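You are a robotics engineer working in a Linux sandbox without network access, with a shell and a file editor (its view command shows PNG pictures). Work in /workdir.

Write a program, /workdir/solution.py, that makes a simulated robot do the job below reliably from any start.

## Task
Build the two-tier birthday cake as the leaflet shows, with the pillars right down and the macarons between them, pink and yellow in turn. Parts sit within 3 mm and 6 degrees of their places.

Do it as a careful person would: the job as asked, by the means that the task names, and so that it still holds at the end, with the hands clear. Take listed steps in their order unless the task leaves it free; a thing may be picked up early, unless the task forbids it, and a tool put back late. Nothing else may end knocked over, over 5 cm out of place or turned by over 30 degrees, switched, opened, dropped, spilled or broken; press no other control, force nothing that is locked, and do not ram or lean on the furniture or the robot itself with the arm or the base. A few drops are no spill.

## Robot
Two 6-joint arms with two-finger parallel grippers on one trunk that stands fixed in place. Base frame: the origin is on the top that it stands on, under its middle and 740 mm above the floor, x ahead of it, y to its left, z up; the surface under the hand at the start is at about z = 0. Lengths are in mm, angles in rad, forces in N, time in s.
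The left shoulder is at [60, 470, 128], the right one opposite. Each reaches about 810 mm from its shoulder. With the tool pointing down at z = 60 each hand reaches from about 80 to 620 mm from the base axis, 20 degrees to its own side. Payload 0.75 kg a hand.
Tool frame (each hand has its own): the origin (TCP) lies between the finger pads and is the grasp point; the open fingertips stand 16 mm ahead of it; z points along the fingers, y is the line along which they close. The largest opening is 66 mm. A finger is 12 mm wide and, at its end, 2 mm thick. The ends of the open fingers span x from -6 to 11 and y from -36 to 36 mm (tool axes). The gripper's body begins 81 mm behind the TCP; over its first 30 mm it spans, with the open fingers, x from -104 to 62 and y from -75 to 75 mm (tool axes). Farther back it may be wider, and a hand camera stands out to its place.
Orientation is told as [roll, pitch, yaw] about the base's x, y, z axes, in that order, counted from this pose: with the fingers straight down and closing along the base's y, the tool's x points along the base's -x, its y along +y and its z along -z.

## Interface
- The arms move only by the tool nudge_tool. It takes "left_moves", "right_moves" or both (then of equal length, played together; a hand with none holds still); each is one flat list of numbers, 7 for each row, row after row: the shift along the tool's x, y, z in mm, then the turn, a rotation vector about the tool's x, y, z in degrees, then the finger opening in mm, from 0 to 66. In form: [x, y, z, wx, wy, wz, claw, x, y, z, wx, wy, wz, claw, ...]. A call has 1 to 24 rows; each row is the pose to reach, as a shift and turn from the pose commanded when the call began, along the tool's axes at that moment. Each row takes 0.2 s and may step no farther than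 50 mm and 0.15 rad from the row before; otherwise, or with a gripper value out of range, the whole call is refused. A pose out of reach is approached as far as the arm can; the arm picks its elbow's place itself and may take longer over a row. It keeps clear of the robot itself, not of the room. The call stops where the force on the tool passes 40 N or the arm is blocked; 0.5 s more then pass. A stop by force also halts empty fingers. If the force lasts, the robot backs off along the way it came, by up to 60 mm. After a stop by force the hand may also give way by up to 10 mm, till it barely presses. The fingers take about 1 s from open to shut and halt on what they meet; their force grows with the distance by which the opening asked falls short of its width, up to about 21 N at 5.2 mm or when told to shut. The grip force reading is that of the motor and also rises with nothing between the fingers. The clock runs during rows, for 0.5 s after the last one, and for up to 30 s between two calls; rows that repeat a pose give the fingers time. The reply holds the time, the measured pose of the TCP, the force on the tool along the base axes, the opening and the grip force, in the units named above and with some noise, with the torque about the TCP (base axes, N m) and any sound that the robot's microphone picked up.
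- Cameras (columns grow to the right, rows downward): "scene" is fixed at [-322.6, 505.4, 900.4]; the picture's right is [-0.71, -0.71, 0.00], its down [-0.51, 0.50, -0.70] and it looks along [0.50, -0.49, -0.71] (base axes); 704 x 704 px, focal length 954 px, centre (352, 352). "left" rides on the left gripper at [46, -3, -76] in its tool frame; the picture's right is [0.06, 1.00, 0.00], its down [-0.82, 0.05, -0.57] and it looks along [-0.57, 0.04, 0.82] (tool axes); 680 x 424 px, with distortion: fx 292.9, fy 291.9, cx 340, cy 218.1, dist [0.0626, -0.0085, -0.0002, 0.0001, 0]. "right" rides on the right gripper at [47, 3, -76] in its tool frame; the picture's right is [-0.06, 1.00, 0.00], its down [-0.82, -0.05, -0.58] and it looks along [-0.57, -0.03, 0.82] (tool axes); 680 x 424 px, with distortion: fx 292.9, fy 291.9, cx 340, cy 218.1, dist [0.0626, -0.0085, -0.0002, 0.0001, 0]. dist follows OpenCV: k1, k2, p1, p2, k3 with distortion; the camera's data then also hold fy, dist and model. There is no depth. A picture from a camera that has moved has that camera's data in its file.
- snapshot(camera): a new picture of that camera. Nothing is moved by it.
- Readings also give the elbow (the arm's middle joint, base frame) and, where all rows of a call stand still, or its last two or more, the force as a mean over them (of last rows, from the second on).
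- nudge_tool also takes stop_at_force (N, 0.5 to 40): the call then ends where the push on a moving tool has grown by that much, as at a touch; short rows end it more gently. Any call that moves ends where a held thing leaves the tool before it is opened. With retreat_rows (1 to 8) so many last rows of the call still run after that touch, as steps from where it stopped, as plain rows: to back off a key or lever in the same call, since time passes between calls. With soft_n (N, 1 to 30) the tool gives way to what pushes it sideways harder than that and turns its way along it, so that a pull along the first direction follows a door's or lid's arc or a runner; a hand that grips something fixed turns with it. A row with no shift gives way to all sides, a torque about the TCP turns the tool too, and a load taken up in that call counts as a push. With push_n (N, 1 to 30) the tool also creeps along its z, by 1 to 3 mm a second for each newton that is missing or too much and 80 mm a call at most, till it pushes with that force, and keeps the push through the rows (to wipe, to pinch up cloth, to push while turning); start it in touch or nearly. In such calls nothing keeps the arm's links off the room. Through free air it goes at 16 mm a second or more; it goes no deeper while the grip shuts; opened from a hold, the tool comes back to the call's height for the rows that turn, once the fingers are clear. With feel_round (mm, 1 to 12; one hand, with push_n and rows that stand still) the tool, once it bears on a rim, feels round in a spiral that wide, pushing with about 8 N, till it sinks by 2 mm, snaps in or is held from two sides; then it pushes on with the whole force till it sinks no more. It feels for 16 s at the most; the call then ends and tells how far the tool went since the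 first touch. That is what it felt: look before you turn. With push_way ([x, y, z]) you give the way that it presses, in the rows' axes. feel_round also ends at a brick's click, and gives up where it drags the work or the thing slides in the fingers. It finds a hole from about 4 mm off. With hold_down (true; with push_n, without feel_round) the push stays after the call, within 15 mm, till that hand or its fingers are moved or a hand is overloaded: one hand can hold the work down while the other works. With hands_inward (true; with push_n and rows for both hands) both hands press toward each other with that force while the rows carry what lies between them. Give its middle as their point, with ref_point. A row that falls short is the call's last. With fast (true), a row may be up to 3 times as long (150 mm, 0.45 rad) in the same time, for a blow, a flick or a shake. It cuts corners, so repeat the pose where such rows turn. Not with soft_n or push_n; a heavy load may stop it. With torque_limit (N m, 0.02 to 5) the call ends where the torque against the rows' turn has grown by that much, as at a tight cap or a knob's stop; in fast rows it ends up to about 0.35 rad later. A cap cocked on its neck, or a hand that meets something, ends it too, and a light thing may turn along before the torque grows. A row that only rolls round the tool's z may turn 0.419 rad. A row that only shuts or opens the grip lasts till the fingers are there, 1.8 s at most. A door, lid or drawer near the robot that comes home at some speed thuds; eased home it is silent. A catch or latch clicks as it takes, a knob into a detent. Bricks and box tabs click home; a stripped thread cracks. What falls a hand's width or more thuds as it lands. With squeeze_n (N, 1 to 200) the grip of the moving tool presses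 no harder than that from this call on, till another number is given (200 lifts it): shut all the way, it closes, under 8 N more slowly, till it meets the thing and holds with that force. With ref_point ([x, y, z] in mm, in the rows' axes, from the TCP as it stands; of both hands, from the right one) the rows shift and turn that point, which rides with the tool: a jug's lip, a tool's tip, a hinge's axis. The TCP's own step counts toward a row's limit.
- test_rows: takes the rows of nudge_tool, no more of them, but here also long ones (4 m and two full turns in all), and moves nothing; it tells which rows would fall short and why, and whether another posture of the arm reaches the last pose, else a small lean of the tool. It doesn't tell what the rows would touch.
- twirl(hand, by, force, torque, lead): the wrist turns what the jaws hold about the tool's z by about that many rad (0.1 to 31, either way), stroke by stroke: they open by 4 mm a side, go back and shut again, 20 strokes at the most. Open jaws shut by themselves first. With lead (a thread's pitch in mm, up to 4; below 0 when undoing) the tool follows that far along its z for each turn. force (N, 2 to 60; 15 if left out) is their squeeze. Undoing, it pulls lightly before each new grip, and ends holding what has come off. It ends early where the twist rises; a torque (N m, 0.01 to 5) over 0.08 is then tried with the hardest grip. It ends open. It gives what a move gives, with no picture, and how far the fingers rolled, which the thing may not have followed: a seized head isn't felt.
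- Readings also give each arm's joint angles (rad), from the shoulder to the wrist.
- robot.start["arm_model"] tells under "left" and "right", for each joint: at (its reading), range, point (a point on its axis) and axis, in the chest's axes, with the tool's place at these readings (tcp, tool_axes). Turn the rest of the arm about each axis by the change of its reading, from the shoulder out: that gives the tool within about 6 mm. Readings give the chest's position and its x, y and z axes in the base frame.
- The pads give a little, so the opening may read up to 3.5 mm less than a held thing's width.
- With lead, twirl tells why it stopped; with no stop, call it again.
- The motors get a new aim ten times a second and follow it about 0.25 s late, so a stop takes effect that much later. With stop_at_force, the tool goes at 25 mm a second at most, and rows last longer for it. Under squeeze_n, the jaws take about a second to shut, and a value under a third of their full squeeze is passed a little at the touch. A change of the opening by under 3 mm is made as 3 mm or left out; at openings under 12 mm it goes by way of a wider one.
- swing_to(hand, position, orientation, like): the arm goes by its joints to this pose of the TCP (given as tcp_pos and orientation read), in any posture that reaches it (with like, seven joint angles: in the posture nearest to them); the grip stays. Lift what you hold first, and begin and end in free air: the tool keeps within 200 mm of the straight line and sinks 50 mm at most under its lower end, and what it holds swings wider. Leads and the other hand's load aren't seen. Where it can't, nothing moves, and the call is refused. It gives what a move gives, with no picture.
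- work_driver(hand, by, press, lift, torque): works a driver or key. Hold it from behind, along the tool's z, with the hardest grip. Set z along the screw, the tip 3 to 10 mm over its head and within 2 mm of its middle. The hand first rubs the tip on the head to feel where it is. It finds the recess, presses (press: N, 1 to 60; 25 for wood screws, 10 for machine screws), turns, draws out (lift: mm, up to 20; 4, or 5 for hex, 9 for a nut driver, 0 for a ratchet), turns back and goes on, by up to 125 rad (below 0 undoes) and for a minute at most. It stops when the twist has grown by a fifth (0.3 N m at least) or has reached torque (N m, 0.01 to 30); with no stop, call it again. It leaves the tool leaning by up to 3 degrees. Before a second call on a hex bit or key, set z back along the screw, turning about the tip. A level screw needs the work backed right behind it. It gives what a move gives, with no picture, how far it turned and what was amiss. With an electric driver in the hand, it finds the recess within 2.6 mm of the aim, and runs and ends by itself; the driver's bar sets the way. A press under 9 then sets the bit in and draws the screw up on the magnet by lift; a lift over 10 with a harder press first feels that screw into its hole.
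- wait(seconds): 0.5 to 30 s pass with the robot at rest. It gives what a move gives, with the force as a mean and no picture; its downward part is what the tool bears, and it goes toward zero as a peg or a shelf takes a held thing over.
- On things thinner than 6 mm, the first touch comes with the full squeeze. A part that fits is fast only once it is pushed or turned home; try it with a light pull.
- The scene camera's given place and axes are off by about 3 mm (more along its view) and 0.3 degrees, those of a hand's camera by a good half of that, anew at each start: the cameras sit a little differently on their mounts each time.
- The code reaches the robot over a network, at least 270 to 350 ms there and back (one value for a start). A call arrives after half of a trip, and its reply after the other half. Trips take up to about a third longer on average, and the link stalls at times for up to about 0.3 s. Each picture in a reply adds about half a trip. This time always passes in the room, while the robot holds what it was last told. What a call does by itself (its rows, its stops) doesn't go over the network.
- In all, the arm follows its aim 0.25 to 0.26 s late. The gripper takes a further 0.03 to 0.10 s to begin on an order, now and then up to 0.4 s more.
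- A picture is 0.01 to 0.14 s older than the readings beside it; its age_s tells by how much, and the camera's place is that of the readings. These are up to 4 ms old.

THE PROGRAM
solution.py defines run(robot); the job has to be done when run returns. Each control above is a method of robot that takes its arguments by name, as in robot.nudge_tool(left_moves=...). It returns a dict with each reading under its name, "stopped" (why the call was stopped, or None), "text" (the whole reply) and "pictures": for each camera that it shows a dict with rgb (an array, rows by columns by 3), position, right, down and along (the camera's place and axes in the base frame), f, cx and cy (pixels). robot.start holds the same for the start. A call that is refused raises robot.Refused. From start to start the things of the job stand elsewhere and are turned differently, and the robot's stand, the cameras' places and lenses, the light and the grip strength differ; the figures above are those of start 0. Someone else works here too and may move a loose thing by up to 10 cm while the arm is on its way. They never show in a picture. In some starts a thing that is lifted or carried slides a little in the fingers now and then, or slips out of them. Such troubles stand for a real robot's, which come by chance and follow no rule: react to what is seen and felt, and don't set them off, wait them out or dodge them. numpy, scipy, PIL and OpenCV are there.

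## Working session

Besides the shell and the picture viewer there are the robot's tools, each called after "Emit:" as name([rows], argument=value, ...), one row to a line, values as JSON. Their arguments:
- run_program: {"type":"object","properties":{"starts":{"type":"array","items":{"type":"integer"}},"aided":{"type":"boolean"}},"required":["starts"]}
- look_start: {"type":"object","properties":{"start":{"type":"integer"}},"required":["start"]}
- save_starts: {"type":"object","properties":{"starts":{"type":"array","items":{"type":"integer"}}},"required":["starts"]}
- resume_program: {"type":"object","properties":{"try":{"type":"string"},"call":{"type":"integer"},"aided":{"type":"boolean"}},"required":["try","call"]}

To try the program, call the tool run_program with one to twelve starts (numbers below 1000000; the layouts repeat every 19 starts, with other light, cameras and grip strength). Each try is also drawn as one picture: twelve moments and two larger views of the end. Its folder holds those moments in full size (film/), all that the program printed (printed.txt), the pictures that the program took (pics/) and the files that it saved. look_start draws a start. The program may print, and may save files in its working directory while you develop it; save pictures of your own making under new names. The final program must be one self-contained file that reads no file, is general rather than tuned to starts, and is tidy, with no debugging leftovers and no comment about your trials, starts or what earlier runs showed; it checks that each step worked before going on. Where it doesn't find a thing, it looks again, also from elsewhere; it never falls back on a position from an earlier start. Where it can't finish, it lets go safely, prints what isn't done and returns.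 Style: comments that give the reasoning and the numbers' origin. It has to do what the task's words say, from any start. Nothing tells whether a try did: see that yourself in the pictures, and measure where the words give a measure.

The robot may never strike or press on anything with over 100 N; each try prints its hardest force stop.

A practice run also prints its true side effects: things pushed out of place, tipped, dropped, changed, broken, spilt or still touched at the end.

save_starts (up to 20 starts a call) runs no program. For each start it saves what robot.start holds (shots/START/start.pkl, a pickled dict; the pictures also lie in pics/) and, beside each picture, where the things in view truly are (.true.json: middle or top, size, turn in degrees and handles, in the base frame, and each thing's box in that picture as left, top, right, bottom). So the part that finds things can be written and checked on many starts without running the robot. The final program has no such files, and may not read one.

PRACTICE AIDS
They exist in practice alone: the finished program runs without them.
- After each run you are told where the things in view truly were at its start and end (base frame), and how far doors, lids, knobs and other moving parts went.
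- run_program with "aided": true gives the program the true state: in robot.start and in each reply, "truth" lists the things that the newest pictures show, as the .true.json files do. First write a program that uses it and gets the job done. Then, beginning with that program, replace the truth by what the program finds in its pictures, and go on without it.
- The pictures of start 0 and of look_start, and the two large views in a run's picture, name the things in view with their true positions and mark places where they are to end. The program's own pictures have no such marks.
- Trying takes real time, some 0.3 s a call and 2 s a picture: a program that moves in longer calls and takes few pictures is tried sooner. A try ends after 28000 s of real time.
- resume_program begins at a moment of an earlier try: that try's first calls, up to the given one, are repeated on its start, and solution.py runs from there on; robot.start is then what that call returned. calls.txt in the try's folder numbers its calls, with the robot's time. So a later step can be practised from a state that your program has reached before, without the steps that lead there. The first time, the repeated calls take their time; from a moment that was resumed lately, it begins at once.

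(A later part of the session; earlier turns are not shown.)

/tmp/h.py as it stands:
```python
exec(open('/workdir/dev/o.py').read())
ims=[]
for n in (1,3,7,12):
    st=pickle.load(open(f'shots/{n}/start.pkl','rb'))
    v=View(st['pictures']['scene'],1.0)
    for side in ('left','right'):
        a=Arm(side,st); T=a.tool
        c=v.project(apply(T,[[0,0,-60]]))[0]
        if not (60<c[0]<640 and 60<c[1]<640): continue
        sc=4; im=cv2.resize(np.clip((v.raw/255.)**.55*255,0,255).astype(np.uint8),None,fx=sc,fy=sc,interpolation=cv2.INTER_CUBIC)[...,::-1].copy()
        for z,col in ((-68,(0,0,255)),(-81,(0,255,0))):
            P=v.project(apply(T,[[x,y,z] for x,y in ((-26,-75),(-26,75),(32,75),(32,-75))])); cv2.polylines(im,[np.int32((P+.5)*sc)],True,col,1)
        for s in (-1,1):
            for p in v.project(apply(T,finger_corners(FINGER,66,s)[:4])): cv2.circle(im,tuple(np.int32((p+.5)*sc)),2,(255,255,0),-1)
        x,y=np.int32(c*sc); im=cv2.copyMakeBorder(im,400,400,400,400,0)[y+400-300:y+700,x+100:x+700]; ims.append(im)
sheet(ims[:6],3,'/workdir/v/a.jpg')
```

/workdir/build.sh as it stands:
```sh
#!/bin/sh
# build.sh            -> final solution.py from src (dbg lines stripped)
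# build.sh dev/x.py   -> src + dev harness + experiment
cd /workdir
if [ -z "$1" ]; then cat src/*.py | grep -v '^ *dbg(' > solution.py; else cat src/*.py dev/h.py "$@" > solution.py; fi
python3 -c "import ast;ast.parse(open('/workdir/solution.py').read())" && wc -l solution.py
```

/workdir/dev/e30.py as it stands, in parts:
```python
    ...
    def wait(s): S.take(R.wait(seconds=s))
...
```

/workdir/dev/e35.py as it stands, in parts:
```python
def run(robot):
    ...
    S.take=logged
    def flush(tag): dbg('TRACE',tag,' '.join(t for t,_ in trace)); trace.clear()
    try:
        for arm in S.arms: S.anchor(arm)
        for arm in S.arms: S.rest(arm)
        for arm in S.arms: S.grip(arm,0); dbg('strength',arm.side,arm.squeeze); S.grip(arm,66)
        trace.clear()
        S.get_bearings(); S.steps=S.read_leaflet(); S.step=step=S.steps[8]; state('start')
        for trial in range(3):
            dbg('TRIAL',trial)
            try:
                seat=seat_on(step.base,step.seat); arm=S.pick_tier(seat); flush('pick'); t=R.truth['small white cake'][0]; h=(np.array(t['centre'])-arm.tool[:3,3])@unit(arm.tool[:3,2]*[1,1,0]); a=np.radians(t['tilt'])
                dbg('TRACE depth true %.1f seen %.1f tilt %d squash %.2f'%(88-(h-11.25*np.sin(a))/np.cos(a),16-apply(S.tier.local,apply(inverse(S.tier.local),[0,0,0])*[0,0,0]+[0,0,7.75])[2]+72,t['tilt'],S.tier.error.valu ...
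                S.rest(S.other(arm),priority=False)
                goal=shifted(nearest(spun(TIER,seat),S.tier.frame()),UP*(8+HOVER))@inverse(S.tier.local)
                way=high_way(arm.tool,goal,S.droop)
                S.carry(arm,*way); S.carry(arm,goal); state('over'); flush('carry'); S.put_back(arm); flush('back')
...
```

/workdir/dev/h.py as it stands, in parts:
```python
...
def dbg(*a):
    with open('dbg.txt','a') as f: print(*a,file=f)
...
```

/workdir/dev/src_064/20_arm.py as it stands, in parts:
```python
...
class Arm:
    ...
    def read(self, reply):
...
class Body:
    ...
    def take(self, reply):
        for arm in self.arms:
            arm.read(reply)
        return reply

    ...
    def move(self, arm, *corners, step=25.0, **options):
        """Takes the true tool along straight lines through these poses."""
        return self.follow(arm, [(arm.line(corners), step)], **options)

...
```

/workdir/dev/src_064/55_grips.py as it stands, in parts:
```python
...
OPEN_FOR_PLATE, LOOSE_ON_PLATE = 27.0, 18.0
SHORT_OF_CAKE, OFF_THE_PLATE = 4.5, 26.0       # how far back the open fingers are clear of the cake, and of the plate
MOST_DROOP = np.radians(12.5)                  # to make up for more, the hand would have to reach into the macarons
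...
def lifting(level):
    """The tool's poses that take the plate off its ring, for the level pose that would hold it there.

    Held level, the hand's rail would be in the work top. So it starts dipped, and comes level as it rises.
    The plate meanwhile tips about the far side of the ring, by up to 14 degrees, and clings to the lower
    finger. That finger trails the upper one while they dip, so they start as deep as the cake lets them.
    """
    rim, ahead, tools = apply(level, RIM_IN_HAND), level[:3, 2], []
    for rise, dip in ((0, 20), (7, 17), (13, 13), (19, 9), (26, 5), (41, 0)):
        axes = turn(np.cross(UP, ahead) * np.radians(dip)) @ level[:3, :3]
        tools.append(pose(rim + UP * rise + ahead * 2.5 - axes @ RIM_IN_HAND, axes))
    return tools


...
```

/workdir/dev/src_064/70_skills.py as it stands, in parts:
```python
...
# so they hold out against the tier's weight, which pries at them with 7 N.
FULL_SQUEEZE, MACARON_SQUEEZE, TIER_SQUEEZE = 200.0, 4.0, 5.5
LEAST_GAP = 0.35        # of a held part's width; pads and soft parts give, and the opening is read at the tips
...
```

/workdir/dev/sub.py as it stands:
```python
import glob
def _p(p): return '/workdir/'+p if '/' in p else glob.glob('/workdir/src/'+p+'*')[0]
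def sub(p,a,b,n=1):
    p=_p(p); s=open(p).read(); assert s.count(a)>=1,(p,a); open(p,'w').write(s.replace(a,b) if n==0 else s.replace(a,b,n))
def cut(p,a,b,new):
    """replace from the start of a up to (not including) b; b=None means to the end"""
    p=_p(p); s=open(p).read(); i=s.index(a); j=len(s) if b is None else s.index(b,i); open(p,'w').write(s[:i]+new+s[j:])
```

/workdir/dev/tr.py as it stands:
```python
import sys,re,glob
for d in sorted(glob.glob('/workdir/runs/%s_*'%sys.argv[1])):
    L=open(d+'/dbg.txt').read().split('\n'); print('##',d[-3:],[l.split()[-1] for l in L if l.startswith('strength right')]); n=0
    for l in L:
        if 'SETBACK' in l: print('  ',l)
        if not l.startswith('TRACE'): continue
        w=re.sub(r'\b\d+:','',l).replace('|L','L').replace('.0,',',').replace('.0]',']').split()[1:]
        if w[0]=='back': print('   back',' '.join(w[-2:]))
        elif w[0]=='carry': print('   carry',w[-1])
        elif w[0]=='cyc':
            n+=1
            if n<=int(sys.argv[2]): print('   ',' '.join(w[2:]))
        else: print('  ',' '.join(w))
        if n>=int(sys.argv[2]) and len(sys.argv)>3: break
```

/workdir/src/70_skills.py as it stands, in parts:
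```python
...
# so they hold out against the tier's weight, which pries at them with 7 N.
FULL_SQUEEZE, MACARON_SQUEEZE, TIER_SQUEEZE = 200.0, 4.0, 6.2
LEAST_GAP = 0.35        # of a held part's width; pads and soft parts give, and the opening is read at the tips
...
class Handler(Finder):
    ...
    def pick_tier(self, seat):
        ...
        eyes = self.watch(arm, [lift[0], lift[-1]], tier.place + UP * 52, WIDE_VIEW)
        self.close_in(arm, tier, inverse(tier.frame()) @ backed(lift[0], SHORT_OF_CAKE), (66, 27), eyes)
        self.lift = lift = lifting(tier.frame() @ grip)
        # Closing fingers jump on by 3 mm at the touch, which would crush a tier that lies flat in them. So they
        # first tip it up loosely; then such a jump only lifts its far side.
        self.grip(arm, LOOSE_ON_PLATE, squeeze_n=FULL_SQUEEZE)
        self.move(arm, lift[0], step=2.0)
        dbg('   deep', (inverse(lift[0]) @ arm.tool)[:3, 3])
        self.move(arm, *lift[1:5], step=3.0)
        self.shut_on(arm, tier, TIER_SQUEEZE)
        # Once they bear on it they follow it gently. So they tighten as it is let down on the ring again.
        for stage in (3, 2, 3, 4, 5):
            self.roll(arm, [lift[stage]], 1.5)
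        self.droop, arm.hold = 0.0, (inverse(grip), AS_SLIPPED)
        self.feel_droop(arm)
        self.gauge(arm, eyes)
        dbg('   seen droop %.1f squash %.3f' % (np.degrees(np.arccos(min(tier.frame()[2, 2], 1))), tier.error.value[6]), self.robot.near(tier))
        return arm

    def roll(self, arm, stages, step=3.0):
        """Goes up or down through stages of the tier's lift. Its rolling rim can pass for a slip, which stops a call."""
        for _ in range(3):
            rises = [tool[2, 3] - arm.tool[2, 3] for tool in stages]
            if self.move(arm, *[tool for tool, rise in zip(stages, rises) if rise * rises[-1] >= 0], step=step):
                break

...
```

```bash
cd /workdir; grep -v "~~" runs/049_start96/dbg.txt | grep -n "PICK tier" -A45 | cut -c1-170 | head -70; ls runs/049_start96 | head -20
```

```text
384:PICK tier right 5.49110521377304 93.43709311720428 1.0 call 340 686.0
385-   strength 23.3 4.539762335198379
386-      close rec064.pkl
387-      fit063 top tier 0.89
388-      close rec065.pkl
389-      fit064 top tier 0.89
390-   around [0.04 0.2  0.19] TRUE [356.0, -193.0, 69.0] tilt 0 yaw -102.0 est-true [5.1 6.9 4. ]
391-   held droop 5.7 gap 12.3 gf 5.8
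392-      gauge rec066.pkl 
393-      hyp SLIPPED 0.72
394-      fit065 top tier 0.61
395-      slip [ 1.58 -4.43 -0.39] [-4.56 -1.72 -0.31] gap 12.3
396-   seen droop 11.2 squash 0.265 TRUE [357.0, -197.0, 99.0] tilt 8 yaw -103.0 est-true [5.4 5.8 0.1]
397-   held droop 5.7 gap 12.3 gf 5.5
398-   held droop 5.7 gap 12.3 gf 6.2
399-   held droop 5.7 gap 12.3 gf 6.0
400-   held droop 5.7 gap 12.3 gf 5.3
401-   held droop 5.7 gap 12.3 gf 5.1
402-   held droop 5.7 gap 12.3 gf 5.8
403-   held droop 5.7 gap 12.3 gf 6.2
404-      gauge rec067.pkl 
405-      hyp SLIPPED 0.57
406-      fit066 top tier 0.62 large cake 0.62 pillar 0.86 pillar 0.65 pillar 0.96 pillar 0.00
407-      slip [0.88 0.7  0.43] [-1.12  0.21 -6.29] gap 12.3
408-   miss [ 9.55 19.57  6.67] agree 0.62 0.62 TRUE [308.0, 62.0, 164.0] tilt 2 yaw -98.0 est-true [1.  6.2 0.6]
409-      gauge rec068.pkl 
410-      hyp  0.60
411-      fit067 top tier 0.60 large cake 0.62 pillar 0.93 pillar 0.00 pillar 0.94 pillar 0.00
412-      slip [ 0.59  0.06 -0.25] [ 0.16  0.04 -0.83] gap 12.3
413-   miss [ 1.9  10.12  1.13] agree 0.60 0.62 TRUE [300.0, 60.0, 153.0] tilt 3 yaw -93.0 est-true [1.2 6.  2.1]
414-      gauge rec069.pkl 
415-      hyp  0.63
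416-      fit068 top tier 0.57 large cake 0.65 pillar 0.91 pillar 0.00 pillar 0.95 pillar 0.00
417-      slip [-0.72 -0.73  0.42] [ 0.06  0.71 -0.46] gap 12.3
418-   miss [ 0.84 11.2   0.69] agree 0.57 0.65 TRUE [298.0, 60.0, 154.0] tilt 3 yaw -92.0 est-true [0.6 5.4 2.2]
419-      gauge rec070.pkl 
420-      hyp  0.63
421-      fit069 top tier 0.57 large cake 0.67 pillar 0.88 pillar 0.00 pillar 0.96 pillar 0.00
422-      slip [-0.01 -0.16  0.04] [-0.48 -0.1  -0.21] gap 12.3
423-   miss [ 0.79 11.36  0.49] agree 0.57 0.67 TRUE [299.0, 59.0, 155.0] tilt 3 yaw -92.0 est-true [0.5 5.6 1.4]
424-   lowered 3.0 [0.9  0.48 0.87] [-1.3, -1.9, -1.0] TRUE [300.0, 61.0, 147.0] tilt 3 yaw -92.0 est-true [0.5 5.  1.8]
425-   lowered 1.0 [0.11 0.58 0.31] [-1.6, -1.4, -2.7] TRUE [299.0, 61.0, 145.0] tilt 3 yaw -91.0 est-true [0.3 4.9 1.5]
426-      gauge rec071.pkl 
427-      hyp  0.67
428-      fit070 top tier 0.57 large cake 0.54 pillar 0.75 pillar 0.00 pillar 0.70 pillar 0.00
429-      slip [ 0.91 -0.32  0.16] [ 0.43 -0.05 -0.13] gap 12.3
calls.txt
dbg.txt
film
film.png
fit001.jpg
fit002.jpg
fit003.jpg
fit004.jpg
fit005.jpg
fit006.jpg
fit007.jpg
fit008.jpg
fit009.jpg
fit010.jpg
fit011.jpg
fit012.jpg
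fit013.jpg
fit014.jpg
fit015.jpg
fit016.jpg
```

```bash
cd /workdir; sed -i 's/FULL_SQUEEZE, MACARON_SQUEEZE, TIER_SQUEEZE = 200.0, 4.0, 6.2/FULL_SQUEEZE, MACARON_SQUEEZE, TIER_SQUEEZE = 200.0, 4.0, 4.9/' src/70_skills.py; sed -i 's/for trial in range(3):/for trial in range(2):/' dev/e35.py; ./build.sh dev/e35.py; cat > dev/sq.sh <<'EOF'
for d in /workdir/runs/$1_*; do echo -n "${d##*/}: "; grep -h "STATE \(after\|start\)" $d/dbg.txt | sed 's/.*squash \([-0-9.]*\).*/\1/' | tr '\n' ' '; grep -h "PICK tier" $d/dbg.txt | awk '{printf " way %.0f roll %s", $5,$6}'; echo; done
EOF
```

```text
2332 solution.py
```

Emit:
run_program(starts=[95,85,90,84,88,100], aided=true)

```text
start 95: the program ran to its end; ended at 415 s after 155 calls; force stops 0; side effects: none; picture: runs/066_start95/film.png
truly, at the start (base frame, mm): large blue cake middle [265.0, -46.0, 35.0], turned -90.0 degrees; white cake pillar middle [96.0, 230.0, 59.0], turned -125.0 degrees; white cake pillar middle [70.0, 193.0, 59.0], turned -125.0 degrees; white cake pillar middle [44.0, 156.0, 59.0], turned -125.0 degrees; pink macaron middle [67.0, -107.0, 11.0], turned -16.0 degrees; yellow macaron middle [204.0, -205.0, 11.0], turned -86.0 degrees; pink macaron middle [261.0, -478.0, 11.0], turned -76.0 degrees; yellow macaron middle [214.0, -386.0, 11.0], turned 76.0 degrees; small white cake middle [299.0, -274.0, 69.0], turned -106.0 degrees; red candle middle [327.0, 275.0, 45.0], turned -64.0 degrees; red candle middle [345.0, 239.0, 45.0], turned -64.0 degrees; red candle middle [380.0, 167.0, 45.0], turned -64.0 degrees; red candle middle [398.0, 131.0, 45.0], turned -64.0 degrees; gold star topper middle [211.0, 407.0, 6.0], turned 178.0 degrees; steel riser ring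 middle [299.0, -274.0, 25.0], turned -106.0 degrees; cake leaflet middle [552.0, -142.0, 133.0], turned -93.0 degrees
truly, at the end (base frame, mm): large blue cake middle [265.0, -46.0, 35.0], turned -90.0 degrees; white cake pillar middle [96.0, 230.0, 59.0], turned -125.0 degrees; white cake pillar middle [70.0, 193.0, 59.0], turned -125.0 degrees; white cake pillar middle [44.0, 156.0, 59.0], turned -125.0 degrees; white cake pillar middle [18.0, 119.0, 59.0], turned -125.0 degrees; pink macaron middle [67.0, -107.0, 11.0], turned -16.0 degrees; yellow macaron middle [204.0, -205.0, 11.0], turned -86.0 degrees; pink macaron middle [261.0, -478.0, 11.0], turned -76.0 degrees; yellow macaron middle [214.0, -386.0, 11.0], turned 76.0 degrees; small white cake middle [299.0, -272.0, 69.0], turned -102.0 degrees; red candle middle [327.0, 275.0, 45.0], turned -64.0 degrees; red candle middle [345.0, 239.0, 45.0], turned -64.0 degrees; red candle middle [380.0, 167.0, 45.0], turned -64.0 degrees; red candle middle [398.0, 131.0, 45.0], turned -64.0 degrees; gold star topper middle [211.0, 407.0, 6.0], turned 178.0 degrees; steel riser ring middle [297.0, -274.0, 25.0], turned -107.0 degrees

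start 85: the program ran to its end; ended at 432 s after 166 calls; force stops 0; side effects: none; picture: runs/066_start85/film.png
truly, at the start (base frame, mm): large blue cake middle [350.0, 57.0, 35.0], turned -88.0 degrees; white cake pillar middle [203.0, 370.0, 59.0], turned -80.0 degrees; white cake pillar middle [211.0, 326.0, 59.0], turned -80.0 degrees; white cake pillar middle [219.0, 282.0, 59.0], turned -80.0 degrees; white cake pillar middle [227.0, 238.0, 59.0], turned -80.0 degrees; pink macaron middle [169.0, -30.0, 11.0], turned 86.0 degrees; yellow macaron middle [221.0, -125.0, 11.0], turned -88.0 degrees; pink macaron middle [208.0, -304.0, 11.0], turned -112.0 degrees; yellow macaron middle [346.0, -294.0, 11.0], turned -81.0 degrees; small white cake middle [387.0, -197.0, 69.0], turned -127.0 degrees; red candle middle [358.0, 431.0, 45.0], turned -92.0 degrees; red candle middle [357.0, 391.0, 45.0], turned -92.0 degrees; red candle middle [355.0, 311.0, 45.0], turned -92.0 degrees; red candle middle [353.0, 271.0, 45.0], turned -92.0 degrees; gold star topper middle [475.0, 270.0, 6.0], turned 174.0 degrees; candle block middle [356.0, 351.0, 13.0], turned -92.0 degrees
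truly, at the end (base frame, mm): large blue cake middle [350.0, 57.0, 35.0], turned -88.0 degrees; white cake pillar middle [203.0, 370.0, 59.0], turned -80.0 degrees; white cake pillar middle [211.0, 326.0, 59.0], turned -80.0 degrees; white cake pillar middle [219.0, 282.0, 59.0], turned -80.0 degrees; white cake pillar middle [227.0, 238.0, 59.0], turned -80.0 degrees; pink macaron middle [169.0, -30.0, 11.0], turned 86.0 degrees; yellow macaron middle [221.0, -125.0, 11.0], turned -88.0 degrees; pink macaron middle [208.0, -304.0, 11.0], turned -112.0 degrees; yellow macaron middle [346.0, -294.0, 11.0], turned -81.0 degrees; small white cake middle [390.0, -192.0, 69.0], turned -125.0 degrees; red candle middle [358.0, 431.0, 45.0], turned -92.0 degrees; red candle middle [357.0, 391.0, 45.0], turned -92.0 degrees; red candle middle [355.0, 311.0, 45.0], turned -92.0 degrees; red candle middle [353.0, 271.0, 45.0], turned -92.0 degrees; gold star topper middle [475.0, 270.0, 6.0], turned 174.0 degrees; pillar block middle [215.0, 304.0, 18.0], turned -80.0 degrees

start 90: the program ran to its end; ended at 329 s after 129 calls; force stops 0; side effects: none; picture: runs/066_start90/film.png
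truly, at the start (base frame, mm): large blue cake middle [203.0, -37.0, 35.0], turned -95.0 degrees; white cake pillar middle [157.0, 299.0, 59.0], turned -115.0 degrees; white cake pillar middle [138.0, 258.0, 59.0], turned -115.0 degrees; white cake pillar middle [119.0, 217.0, 59.0], turned -115.0 degrees; white cake pillar middle [100.0, 176.0, 59.0], turned -115.0 degrees; pink macaron middle [-1.0, -113.0, 11.0], turned 38.0 degrees; yellow macaron middle [219.0, -240.0, 11.0], turned -93.0 degrees; pink macaron middle [139.0, -298.0, 11.0], turned -95.0 degrees; yellow macaron middle [62.0, -284.0, 11.0], turned 136.0 degrees; small white cake middle [253.0, -330.0, 69.0], turned -114.0 degrees; red candle middle [255.0, 308.0, 45.0], turned -81.0 degrees; red candle middle [261.0, 269.0, 45.0], turned -75.0 degrees; red candle middle [274.0, 189.0, 45.0], turned -81.0 degrees; red candle middle [280.0, 150.0, 45.0], turned -81.0 degrees; gold star topper middle [342.0, 265.0, 6.0], turned -38.0 degrees; cake leaflet middle [479.0, 13.0, 133.0], turned -98.0 degrees
truly, at the end (base frame, mm): large blue cake middle [203.0, -37.0, 35.0], turned -95.0 degrees; white cake pillar middle [157.0, 299.0, 59.0], turned -115.0 degrees; white cake pillar middle [138.0, 258.0, 59.0], turned -115.0 degrees; white cake pillar middle [119.0, 217.0, 59.0], turned -115.0 degrees; white cake pillar middle [100.0, 176.0, 59.0], turned -115.0 degrees; pink macaron middle [-1.0, -113.0, 11.0], turned 38.0 degrees; yellow macaron middle [219.0, -240.0, 11.0], turned -93.0 degrees; pink macaron middle [139.0, -298.0, 11.0], turned -95.0 degrees; yellow macaron middle [62.0, -284.0, 11.0], turned 136.0 degrees; small white cake middle [255.0, -330.0, 69.0], turned -120.0 degrees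; red candle middle [255.0, 308.0, 45.0], turned -81.0 degrees; red candle middle [261.0, 269.0, 45.0], turned -75.0 degrees; red candle middle [274.0, 189.0, 45.0], turned -81.0 degrees; red candle middle [280.0, 150.0, 45.0], turned -81.0 degrees; gold star topper middle [342.0, 265.0, 6.0], turned -38.0 degrees; steel riser ring middle [254.0, -330.0, 25.0], turned -115.0 degrees

start 84: the program ran to its end; ended at 423 s after 164 calls; force stops 0; side effects: none; picture: runs/066_start84/film.png
truly, at the start (base frame, mm): large blue cake middle [310.0, 0.0, 35.0], turned -90.0 degrees; white cake pillar middle [169.0, 345.0, 59.0], turned -92.0 degrees; white cake pillar middle [168.0, 300.0, 59.0], turned -92.0 degrees; white cake pillar middle [166.0, 255.0, 59.0], turned -92.0 degrees; white cake pillar middle [164.0, 210.0, 59.0], turned -92.0 degrees; pink macaron middle [122.0, -129.0, 11.0], turned -169.0 degrees; yellow macaron middle [159.0, -238.0, 11.0], turned -95.0 degrees; pink macaron middle [119.0, -348.0, 11.0], turned -79.0 degrees; yellow macaron middle [210.0, -335.0, 11.0], turned -124.0 degrees; small white cake middle [329.0, -261.0, 69.0], turned -113.0 degrees; red candle middle [393.0, 324.0, 45.0], turned -117.0 degrees; red candle middle [375.0, 288.0, 45.0], turned -117.0 degrees; red candle middle [339.0, 217.0, 45.0], turned -117.0 degrees; red candle middle [321.0, 181.0, 45.0], turned -117.0 degrees; gold star topper middle [268.0, 311.0, 6.0], turned 163.0 degrees; candle block middle [357.0, 252.0, 13.0], turned -117.0 degrees
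truly, at the end (base frame, mm): large blue cake middle [310.0, 0.0, 35.0], turned -90.0 degrees; white cake pillar middle [169.0, 345.0, 59.0], turned -92.0 degrees; white cake pillar middle [168.0, 300.0, 59.0], turned -92.0 degrees; white cake pillar middle [166.0, 255.0, 59.0], turned -92.0 degrees; white cake pillar middle [164.0, 210.0, 59.0], turned -92.0 degrees; pink macaron middle [122.0, -129.0, 11.0], turned -169.0 degrees; yellow macaron middle [159.0, -238.0, 11.0], turned -95.0 degrees; pink macaron middle [119.0, -348.0, 11.0], turned -79.0 degrees; yellow macaron middle [210.0, -335.0, 11.0], turned -124.0 degrees; small white cake middle [331.0, -262.0, 69.0], turned -118.0 degrees; red candle middle [393.0, 324.0, 45.0], turned -117.0 degrees; red candle middle [375.0, 288.0, 45.0], turned -117.0 degrees; red candle middle [339.0, 217.0, 45.0], turned -117.0 degrees; red candle middle [321.0, 181.0, 45.0], turned -117.0 degrees; gold star topper middle [268.0, 311.0, 6.0], turned 163.0 degrees; steel riser ring middle [329.0, -261.0, 25.0], turned -113.0 degrees

start 88: the program ran to its end; ended at 431 s after 167 calls; force stops 0; side effects: none; picture: runs/066_start88/film.png
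truly, at the start (base frame, mm): large blue cake middle [316.0, -49.0, 35.0], turned -91.0 degrees; white cake pillar middle [148.0, 204.0, 59.0], turned -108.0 degrees; white cake pillar middle [135.0, 161.0, 59.0], turned -108.0 degrees; white cake pillar middle [121.0, 118.0, 59.0], turned -108.0 degrees; white cake pillar middle [107.0, 75.0, 59.0], turned -108.0 degrees; pink macaron middle [190.0, -224.0, 11.0], turned -85.0 degrees; yellow macaron middle [226.0, -297.0, 11.0], turned -102.0 degrees; pink macaron middle [296.0, -384.0, 11.0], turned -87.0 degrees; yellow macaron middle [120.0, -315.0, 11.0], turned -73.0 degrees; small white cake middle [390.0, -312.0, 69.0], turned -89.0 degrees; red candle middle [265.0, 276.0, 45.0], turned -90.0 degrees; red candle middle [265.0, 236.0, 45.0], turned -90.0 degrees; red candle middle [264.0, 156.0, 45.0], turned -90.0 degrees; red candle middle [264.0, 116.0, 45.0], turned -90.0 degrees; gold star topper middle [388.0, 296.0, 6.0], turned 58.0 degrees; candle block middle [265.0, 196.0, 13.0], turned -90.0 degrees
truly, at the end (base frame, mm): large blue cake middle [316.0, -49.0, 35.0], turned -91.0 degrees; white cake pillar middle [148.0, 204.0, 59.0], turned -108.0 degrees; white cake pillar middle [135.0, 161.0, 59.0], turned -108.0 degrees; white cake pillar middle [121.0, 118.0, 59.0], turned -108.0 degrees; white cake pillar middle [107.0, 75.0, 59.0], turned -108.0 degrees; pink macaron middle [190.0, -224.0, 11.0], turned -85.0 degrees; yellow macaron middle [226.0, -297.0, 11.0], turned -102.0 degrees; pink macaron middle [296.0, -384.0, 11.0], turned -87.0 degrees; yellow macaron middle [120.0, -315.0, 11.0], turned -73.0 degrees; small white cake middle [390.0, -308.0, 69.0], turned -90.0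 degrees; red candle middle [265.0, 276.0, 45.0], turned -90.0 degrees; red candle middle [265.0, 236.0, 45.0], turned -90.0 degrees; red candle middle [264.0, 156.0, 45.0], turned -90.0 degrees; red candle middle [264.0, 116.0, 45.0], turned -90.0 degrees; gold star topper middle [388.0, 296.0, 6.0], turned 58.0 degrees; steel riser ring middle [390.0, -313.0, 25.0], turned -89.0 degrees

start 100: the program ran to its end; ended at 402 s after 154 calls; force stops 0; side effects: none; picture: runs/066_start100/film.png
truly, at the start (base frame, mm): large blue cake middle [223.0, 12.0, 35.0], turned -90.0 degrees; white cake pillar middle [133.0, 321.0, 59.0], turned -60.0 degrees; white cake pillar middle [156.0, 282.0, 59.0], turned -60.0 degrees; white cake pillar middle [179.0, 243.0, 59.0], turned -60.0 degrees; white cake pillar middle [202.0, 204.0, 59.0], turned -60.0 degrees; pink macaron middle [119.0, -168.0, 11.0], turned -81.0 degrees; yellow macaron middle [236.0, -153.0, 11.0], turned 92.0 degrees; pink macaron middle [61.0, -297.0, 11.0], turned -10.0 degrees; yellow macaron middle [289.0, -360.0, 11.0], turned -66.0 degrees; small white cake middle [277.0, -246.0, 69.0], turned -93.0 degrees; red candle middle [283.0, 365.0, 45.0], turned -85.0 degrees; red candle middle [286.0, 326.0, 45.0], turned -85.0 degrees; red candle middle [293.0, 246.0, 45.0], turned -85.0 degrees; red candle middle [297.0, 206.0, 45.0], turned -85.0 degrees; gold star topper middle [393.0, 118.0, 6.0], turned -39.0 degrees; cake leaflet middle [544.0, -50.0, 133.0], turned -89.0 degrees
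truly, at the end (base frame, mm): large blue cake middle [223.0, 12.0, 35.0], turned -90.0 degrees; white cake pillar middle [133.0, 321.0, 59.0], turned -60.0 degrees; white cake pillar middle [156.0, 282.0, 59.0], turned -60.0 degrees; white cake pillar middle [179.0, 243.0, 59.0], turned -60.0 degrees; white cake pillar middle [202.0, 204.0, 59.0], turned -60.0 degrees; pink macaron middle [119.0, -168.0, 11.0], turned -81.0 degrees; yellow macaron middle [236.0, -153.0, 11.0], turned 92.0 degrees; pink macaron middle [61.0, -297.0, 11.0], turned -10.0 degrees; yellow macaron middle [289.0, -360.0, 11.0], turned -66.0 degrees; small white cake middle [279.0, -244.0, 69.0], turned -97.0 degrees; red candle middle [283.0, 365.0, 45.0], turned -85.0 degrees; red candle middle [286.0, 326.0, 45.0], turned -85.0 degrees; red candle middle [293.0, 246.0, 45.0], turned -85.0 degrees; red candle middle [297.0, 206.0, 45.0], turned -85.0 degrees; gold star topper middle [393.0, 118.0, 6.0], turned -39.0 degrees; candle block middle [290.0, 286.0, 13.0], turned -85.0 degrees
```

```bash
cd /workdir; python3 dev/tr.py 066 3 | grep -v back; sh dev/sq.sh 066; sh dev/sq.sh 064
```

```text
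## 100 ['24.0']
   trouble L200.0 18.0/0.1 18.0/0.1 18.1/0.6 18.1/0.6 L4.9 15.1/3.3 12.6/3.4 11.8/2.9 11.8/3.6 13.7/5.7 16.8/7.6
   !!! SETBACK 0 the top tier is not held well
   trouble L4.9 16.8/6.7 16.8/7.5 11.2/2.1 16.8/0.3 16.6/0.0 L200.0 17.7/0.0 17.7/0.2 17.8/0.7 17.8/0.4 L4.9 14.8/2.8 12.3/1.9 10.9/2.9 11.2/3.6 13.3/6.5 17.1/5.4
   !!! SETBACK 1 the top tier is not held well
## t84 ['22.6']
   trouble L200.0 17.7/0.0 17.7/0.0 17.7/0.5 17.7/0.0 L4.9 14.8/3.3 12.8/2.3 11.9/2.5 11.9/3.5 13.3/7.3 15.4/6.3
   !!! SETBACK 0 the top tier is not held well
   pick L4.9 15.4/5.9 15.4/5.5 11.9/1.8 18.0/0.6 17.7/0.0 L200.0 17.7/0.1 17.7/0.1 18.0/0.7 18.0/0.3 L4.9 15.1/4.5 12.5/3.0 11.9/2.2 11.9/3.9 13.3/7.6 14.2/6.6
   depth true 16.7 seen 16.2 tilt 13 squash 0.19
   carry 14.2/7.0
## t85 ['20.0']
   trouble L200.0 17.9/0.1 17.9/0.1 18.3/0.6 18.3/0.5 L4.9 14.0/4.2 12.1/4.4 11.7/3.3 11.7/2.6 13.7/6.6 14.8/6.6
   !!! SETBACK 0 the top tier is not held well
   pick L4.9 14.8/6.9 14.8/6.7 11.3/2.9 18.3/1.4 18.3/0.0 L200.0 17.9/0.1 17.9/0.1 18.3/0.0 18.3/0.5 L4.9 14.4/4.0 12.1/3.8 10.9/4.2 11.3/5.1 13.3/7.0 14.4/6.3
   depth true 14.1 seen 17.6 tilt 16 squash 0.21
   carry 14.4/6.3
## t88 ['23.7']
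   pick L200.0 17.7/0.1 17.5/0.0 17.7/0.9 17.7/0.4 L4.9 14.8/3.9 12.2/2.5 11.6/2.9 11.6/4.0 12.5/6.6 12.5/7.3
   depth true 17.4 seen 18.9 tilt 7 squash 0.18
   carry 12.5/7.1
   trouble L200.0 17.7/0.1 17.7/0.1 17.9/0.8 17.9/0.4 L4.9 14.8/3.1 12.3/2.5 11.4/2.4 11.8/3.9 13.7/4.9 15.0/5.4
   !!! SETBACK 1 the top tier is not held well
## t90 ['18.7']
   trouble L200.0 18.0/0.0 18.0/0.1 18.4/0.1 18.4/0.5 L4.9 14.8/8.8 12.2/3.2 11.5/3.1 11.5/4.4 13.7/6.3 15.5/7.6
   !!! SETBACK 0 the top tier is not held well
   trouble L4.9 15.5/6.4 15.5/6.6 11.2/4.1 18.4/0.0 18.4/0.0
   !!! SETBACK 1 neither hand can bring the top tier to its place
## t95 ['19.7']
   trouble L200.0 17.5/0.0 17.5/0.0 17.8/0.7 17.8/1.1 L4.9 14.2/4.9 12.0/3.5 11.3/3.4 11.5/4.5 13.9/5.8 15.6/6.5
   !!! SETBACK 0 the top tier is not held well
   trouble L4.9 15.6/6.6 15.6/5.8 11.3/4.5 18.2/0.2 18.0/0.1 L200.0 18.0/0.0 18.0/0.1 18.2/0.6 18.2/0.4 L4.9 15.6/3.8 12.0/4.4 11.3/3.7 11.8/5.5 13.9/6.2 15.1/5.7
   !!! SETBACK 1 the top tier is not held well
066_start100: -0.000 0.037 0.041  way 86 roll 1.0 way 83 roll 0.9999999999999999
066_start84: -0.000 0.004 0.012  way 67 roll 0.9999999999999998 way 68 roll 0.9999999999999999
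066_start85: -0.000 0.019 0.045  way 68 roll 0.9999999999999999 way 70 roll 0.9999999999999998
066_start88: -0.000 0.025 0.028  way 91 roll 0.9999999999999999 way 91 roll 0.9999999999999999
066_start90: -0.000 -0.008 -0.008  way 82 roll 1.0000000000000002
066_start95: -0.000 0.002 0.002  way -1 roll -1.0 way -0 roll -1.0
064_start100: -0.000 0.039 0.047  way 86 roll 0.9999999999999999 way 84 roll 1.0
064_start84: -0.000 0.006 0.029  way 67 roll 1.0 way 68 roll 0.9999999999999999
064_start88: -0.000 0.036 0.054  way 91 roll 1.0 way 91 roll 0.9999999999999998
064_start91: -0.000 0.004 0.003  way 102 roll 1.0 way 102 roll 1.0
064_start95: -0.000 0.003 -0.003  way -1 roll -0.9999999999999999 way -1 roll -0.9999999999999999
064_start96: -0.000 -0.004 -0.006  way 78 roll 0.9999999999999999 way 76 roll 0.9999999999999999
```

```bash
cd /workdir; grep -l "TRACE depth" runs/*/dbg.txt | cut -d/ -f2 | cut -d_ -f1 | sort -u | tr '\n' ' '; echo; for d in runs/049_*; do echo "${d##*/} $(grep -v '~~' $d/dbg.txt | grep -A12 'PICK tier' | grep 'PICK\|slip\|seen\|around' | cut -c1-110 | sed 's/  */ /g; s/\([0-9]\.[0-9][0-9]\)[0-9]*/\1/g; s/call.*//; s/TRUE.*tilt/tilt/; s/yaw.*//' | tr '\n' ' ')"; done; echo; for d in runs/064_*; do echo "${d##*/} $(grep -v '~~' $d/dbg.txt | grep -m1 -A12 'PICK tier' | grep 'PICK\|slip\|seen\|around' | cut -c1-110 | sed 's/  */ /g; s/\([0-9]\.[0-9][0-9]\)[0-9]*/\1/g; s/call.*//; s/TRUE.*tilt/tilt/; s/yaw.*//' | tr '\n' ' ')"; done
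```

```text
063 064 065 066 
049_start100 PICK tier right 5.55 86.17 1.0   around [-0.89 -0.73 0.49] tilt 0   slip [ 3.02 -7.93 1.3 ] [8.3 0.14 0.05] gap 7.6  seen droop 8.2 squash 0.20 tilt 14  
049_start101 PICK tier right 5.53 -20.39 -0.99   around [0.32 0.33 0.63] tilt 0   slip [0.15 0.01 0.85] [-0.33 -0.75 -0.72] gap 12.2  seen droop 5.4 squash 0.16 tilt 6  
049_start102 PICK tier right 4.91 110.37 1.00   around [ 0.3 -0.15 0.28] tilt 0   slip [ 0.55 -0.1 0.38] [1.16 0.03 0.09] gap 12.9  seen droop 6.8 squash 0.16 tilt 7  
049_start103 PICK tier right 5.22 82.27 1.0   around [ 0.28 -0.42 0.15] tilt 0   slip [1.66 0.12 1.12] [1.23 1.01 0.83] gap 13.1  seen droop 7.3 squash 0.15 tilt 8  
049_start104 PICK tier right 5.73 -21.79 -1.00   around [-0.26 -0.07 0.94] tilt 0   slip [ 1.49 -1.63 -0.87] [1.11 1.32 1.89] gap 12.9  seen droop 9.2 squash 0.13 tilt 8  
049_start105 PICK tier right 5.51 82.08 1.0   around [-0.45 -0.53 0.28] tilt 0   slip [0.61 0.72 0.64] [ 0.03 0.17 -0.67] gap 12.1  seen droop 5.5 squash 0.17 tilt 5  
049_start106 PICK tier right 5.33 113.54 1.0   around [-0.6 -0.46 1.33] tilt 0   slip [-3.13 -0.04 0.2 ] [-0.8 -0.16 -2.9 ] gap 12.2  seen droop 7.0 squash 0.17 tilt 7  
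049_start95 PICK tier right 3.40 -1.14 -0.99   around [ 0.1 -1.05 1.41] tilt 0   slip [-1.78 -0.84 1.4 ] [ 0.62 -5.52 1.77] gap 6.0  seen droop 5.0 squash 0.36 tilt 8  
049_start96 PICK tier right 5.49 93.43 1.0   around [0.04 0.2 0.19] tilt 0   slip [ 1.58 -4.43 -0.39] [-4.56 -1.72 -0.31] gap 12.3  seen droop 11.2 squash 0.26 tilt 8  
049_start97 PICK tier right 5.56 85.80 1.0   around [ 0.22 0.43 -0.99] tilt 0   slip [-0.22 0.21 0.34] [ 0.21 0.02 -0.18] gap 12.5  seen droop 6.5 squash 0.16 tilt 6  
049_start98 PICK tier right 4.94 103.42 0.99   around [ 0.07 0.52 -0.38] tilt 0   slip [0.59 0.28 0.67] [0.45 0.02 0.57] gap 12.5  seen droop 6.4 squash 0.19 tilt 6  
049_start99 PICK tier right 5.35 109.25 1.0   around [ 0.33 -0.74 -0.59] tilt 0   slip [ 0.31 -1.07 0.7 ] [ 0.45 -0.03 0.1 ] gap 12.6  seen droop 6.7 squash 0.17 tilt 7  

064_start100 PICK tier right 9.26 86.23 0.99   around [ 0.21 -0.35 0.92] tilt 0   slip [1.35 2.05 0.54] [-1.14 0.3 -2.06] gap 11.8  seen droop 5.8 squash 0.23 tilt 6  
064_start84 PICK tier right 9.20 67.33 1.0   around [ 0.56 0.06 -0.74] tilt 0   slip [-0.26 3.15 0.49] [ 0.03 0.04 -0.57] gap 12.5  seen droop 7.1 squash 0.18 tilt 7  
064_start88 PICK tier right 9.35 91.08 1.0   around [-0.6 0.36 0.43] tilt 0   slip [-0.19 2.15 0.74] [-0.87 0.08 -0.05] gap 12.0  seen droop 5.9 squash 0.20 tilt 6  
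064_start91 PICK tier right 9.37 101.94 1.0   around [-0.07 -0.87 0.21] tilt 0   slip [-0.58 1.17 0.2 ] [ 1.18 0.04 -1.18] gap 11.6  seen droop 3.1 squash 0.17 tilt 3  
064_start95 PICK tier right 4.18 -1.17 -0.99   around [0.2 0.6 0.12] tilt 0   slip [1.11 1.12 1.06] [0.07 0.65 0.03] gap 13.2  seen droop 9.2 squash 0.17 tilt 9  
064_start96 PICK tier right 9.15 78.32 0.99   around [-0.68 0.38 0.23] tilt 0   slip [-1.24 -0.43 0.37] [ 0.08 0.12 -2.05] gap 11.2  seen droop 3.2 squash 0.19 tilt 3  
```

```bash
cd /workdir; cat > /tmp/ed.py <<'EOF'
exec(open('/workdir/dev/sub.py').read())
sub('55_','((0, 20), (7, 17), (13, 13), (19, 9), (26, 5), (41, 0))','((0, 17), (7, 15), (13, 12), (21, 8), (28, 4), (41, 0))')
sub('55_','ahead * 2.5 - axes','ahead * 4.0 - axes')
sub('55_','SHORT_OF_CAKE, OFF_THE_PLATE = 4.5, 26.0','SHORT_OF_CAKE, OFF_THE_PLATE = 5.5, 26.0')
sub('70_','200.0, 4.0, 4.9','200.0, 4.0, 5.5')
sub('70_','''        self.move(arm, *lift[1:5], step=3.0)
''','''        self.move(arm, *lift[1:4], step=3.0)
''')
sub('70_','''        # Once they bear on it they follow it gently. So they tighten as it is let down on the ring again.
        for stage in (3, 2, 3, 4, 5):
            self.roll(arm, [lift[stage]], 1.5)
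''','''        self.take(self.robot.wait(seconds=1.0))
        for stage in (4, 5):
            self.roll(arm, [lift[stage]], 1.5)
''')
EOF
python3 /tmp/ed.py; sed -i 's/for trial in range(2):/for trial in range(3):/' dev/e35.py; ./build.sh dev/e35.py
```

```text
2332 solution.py
```

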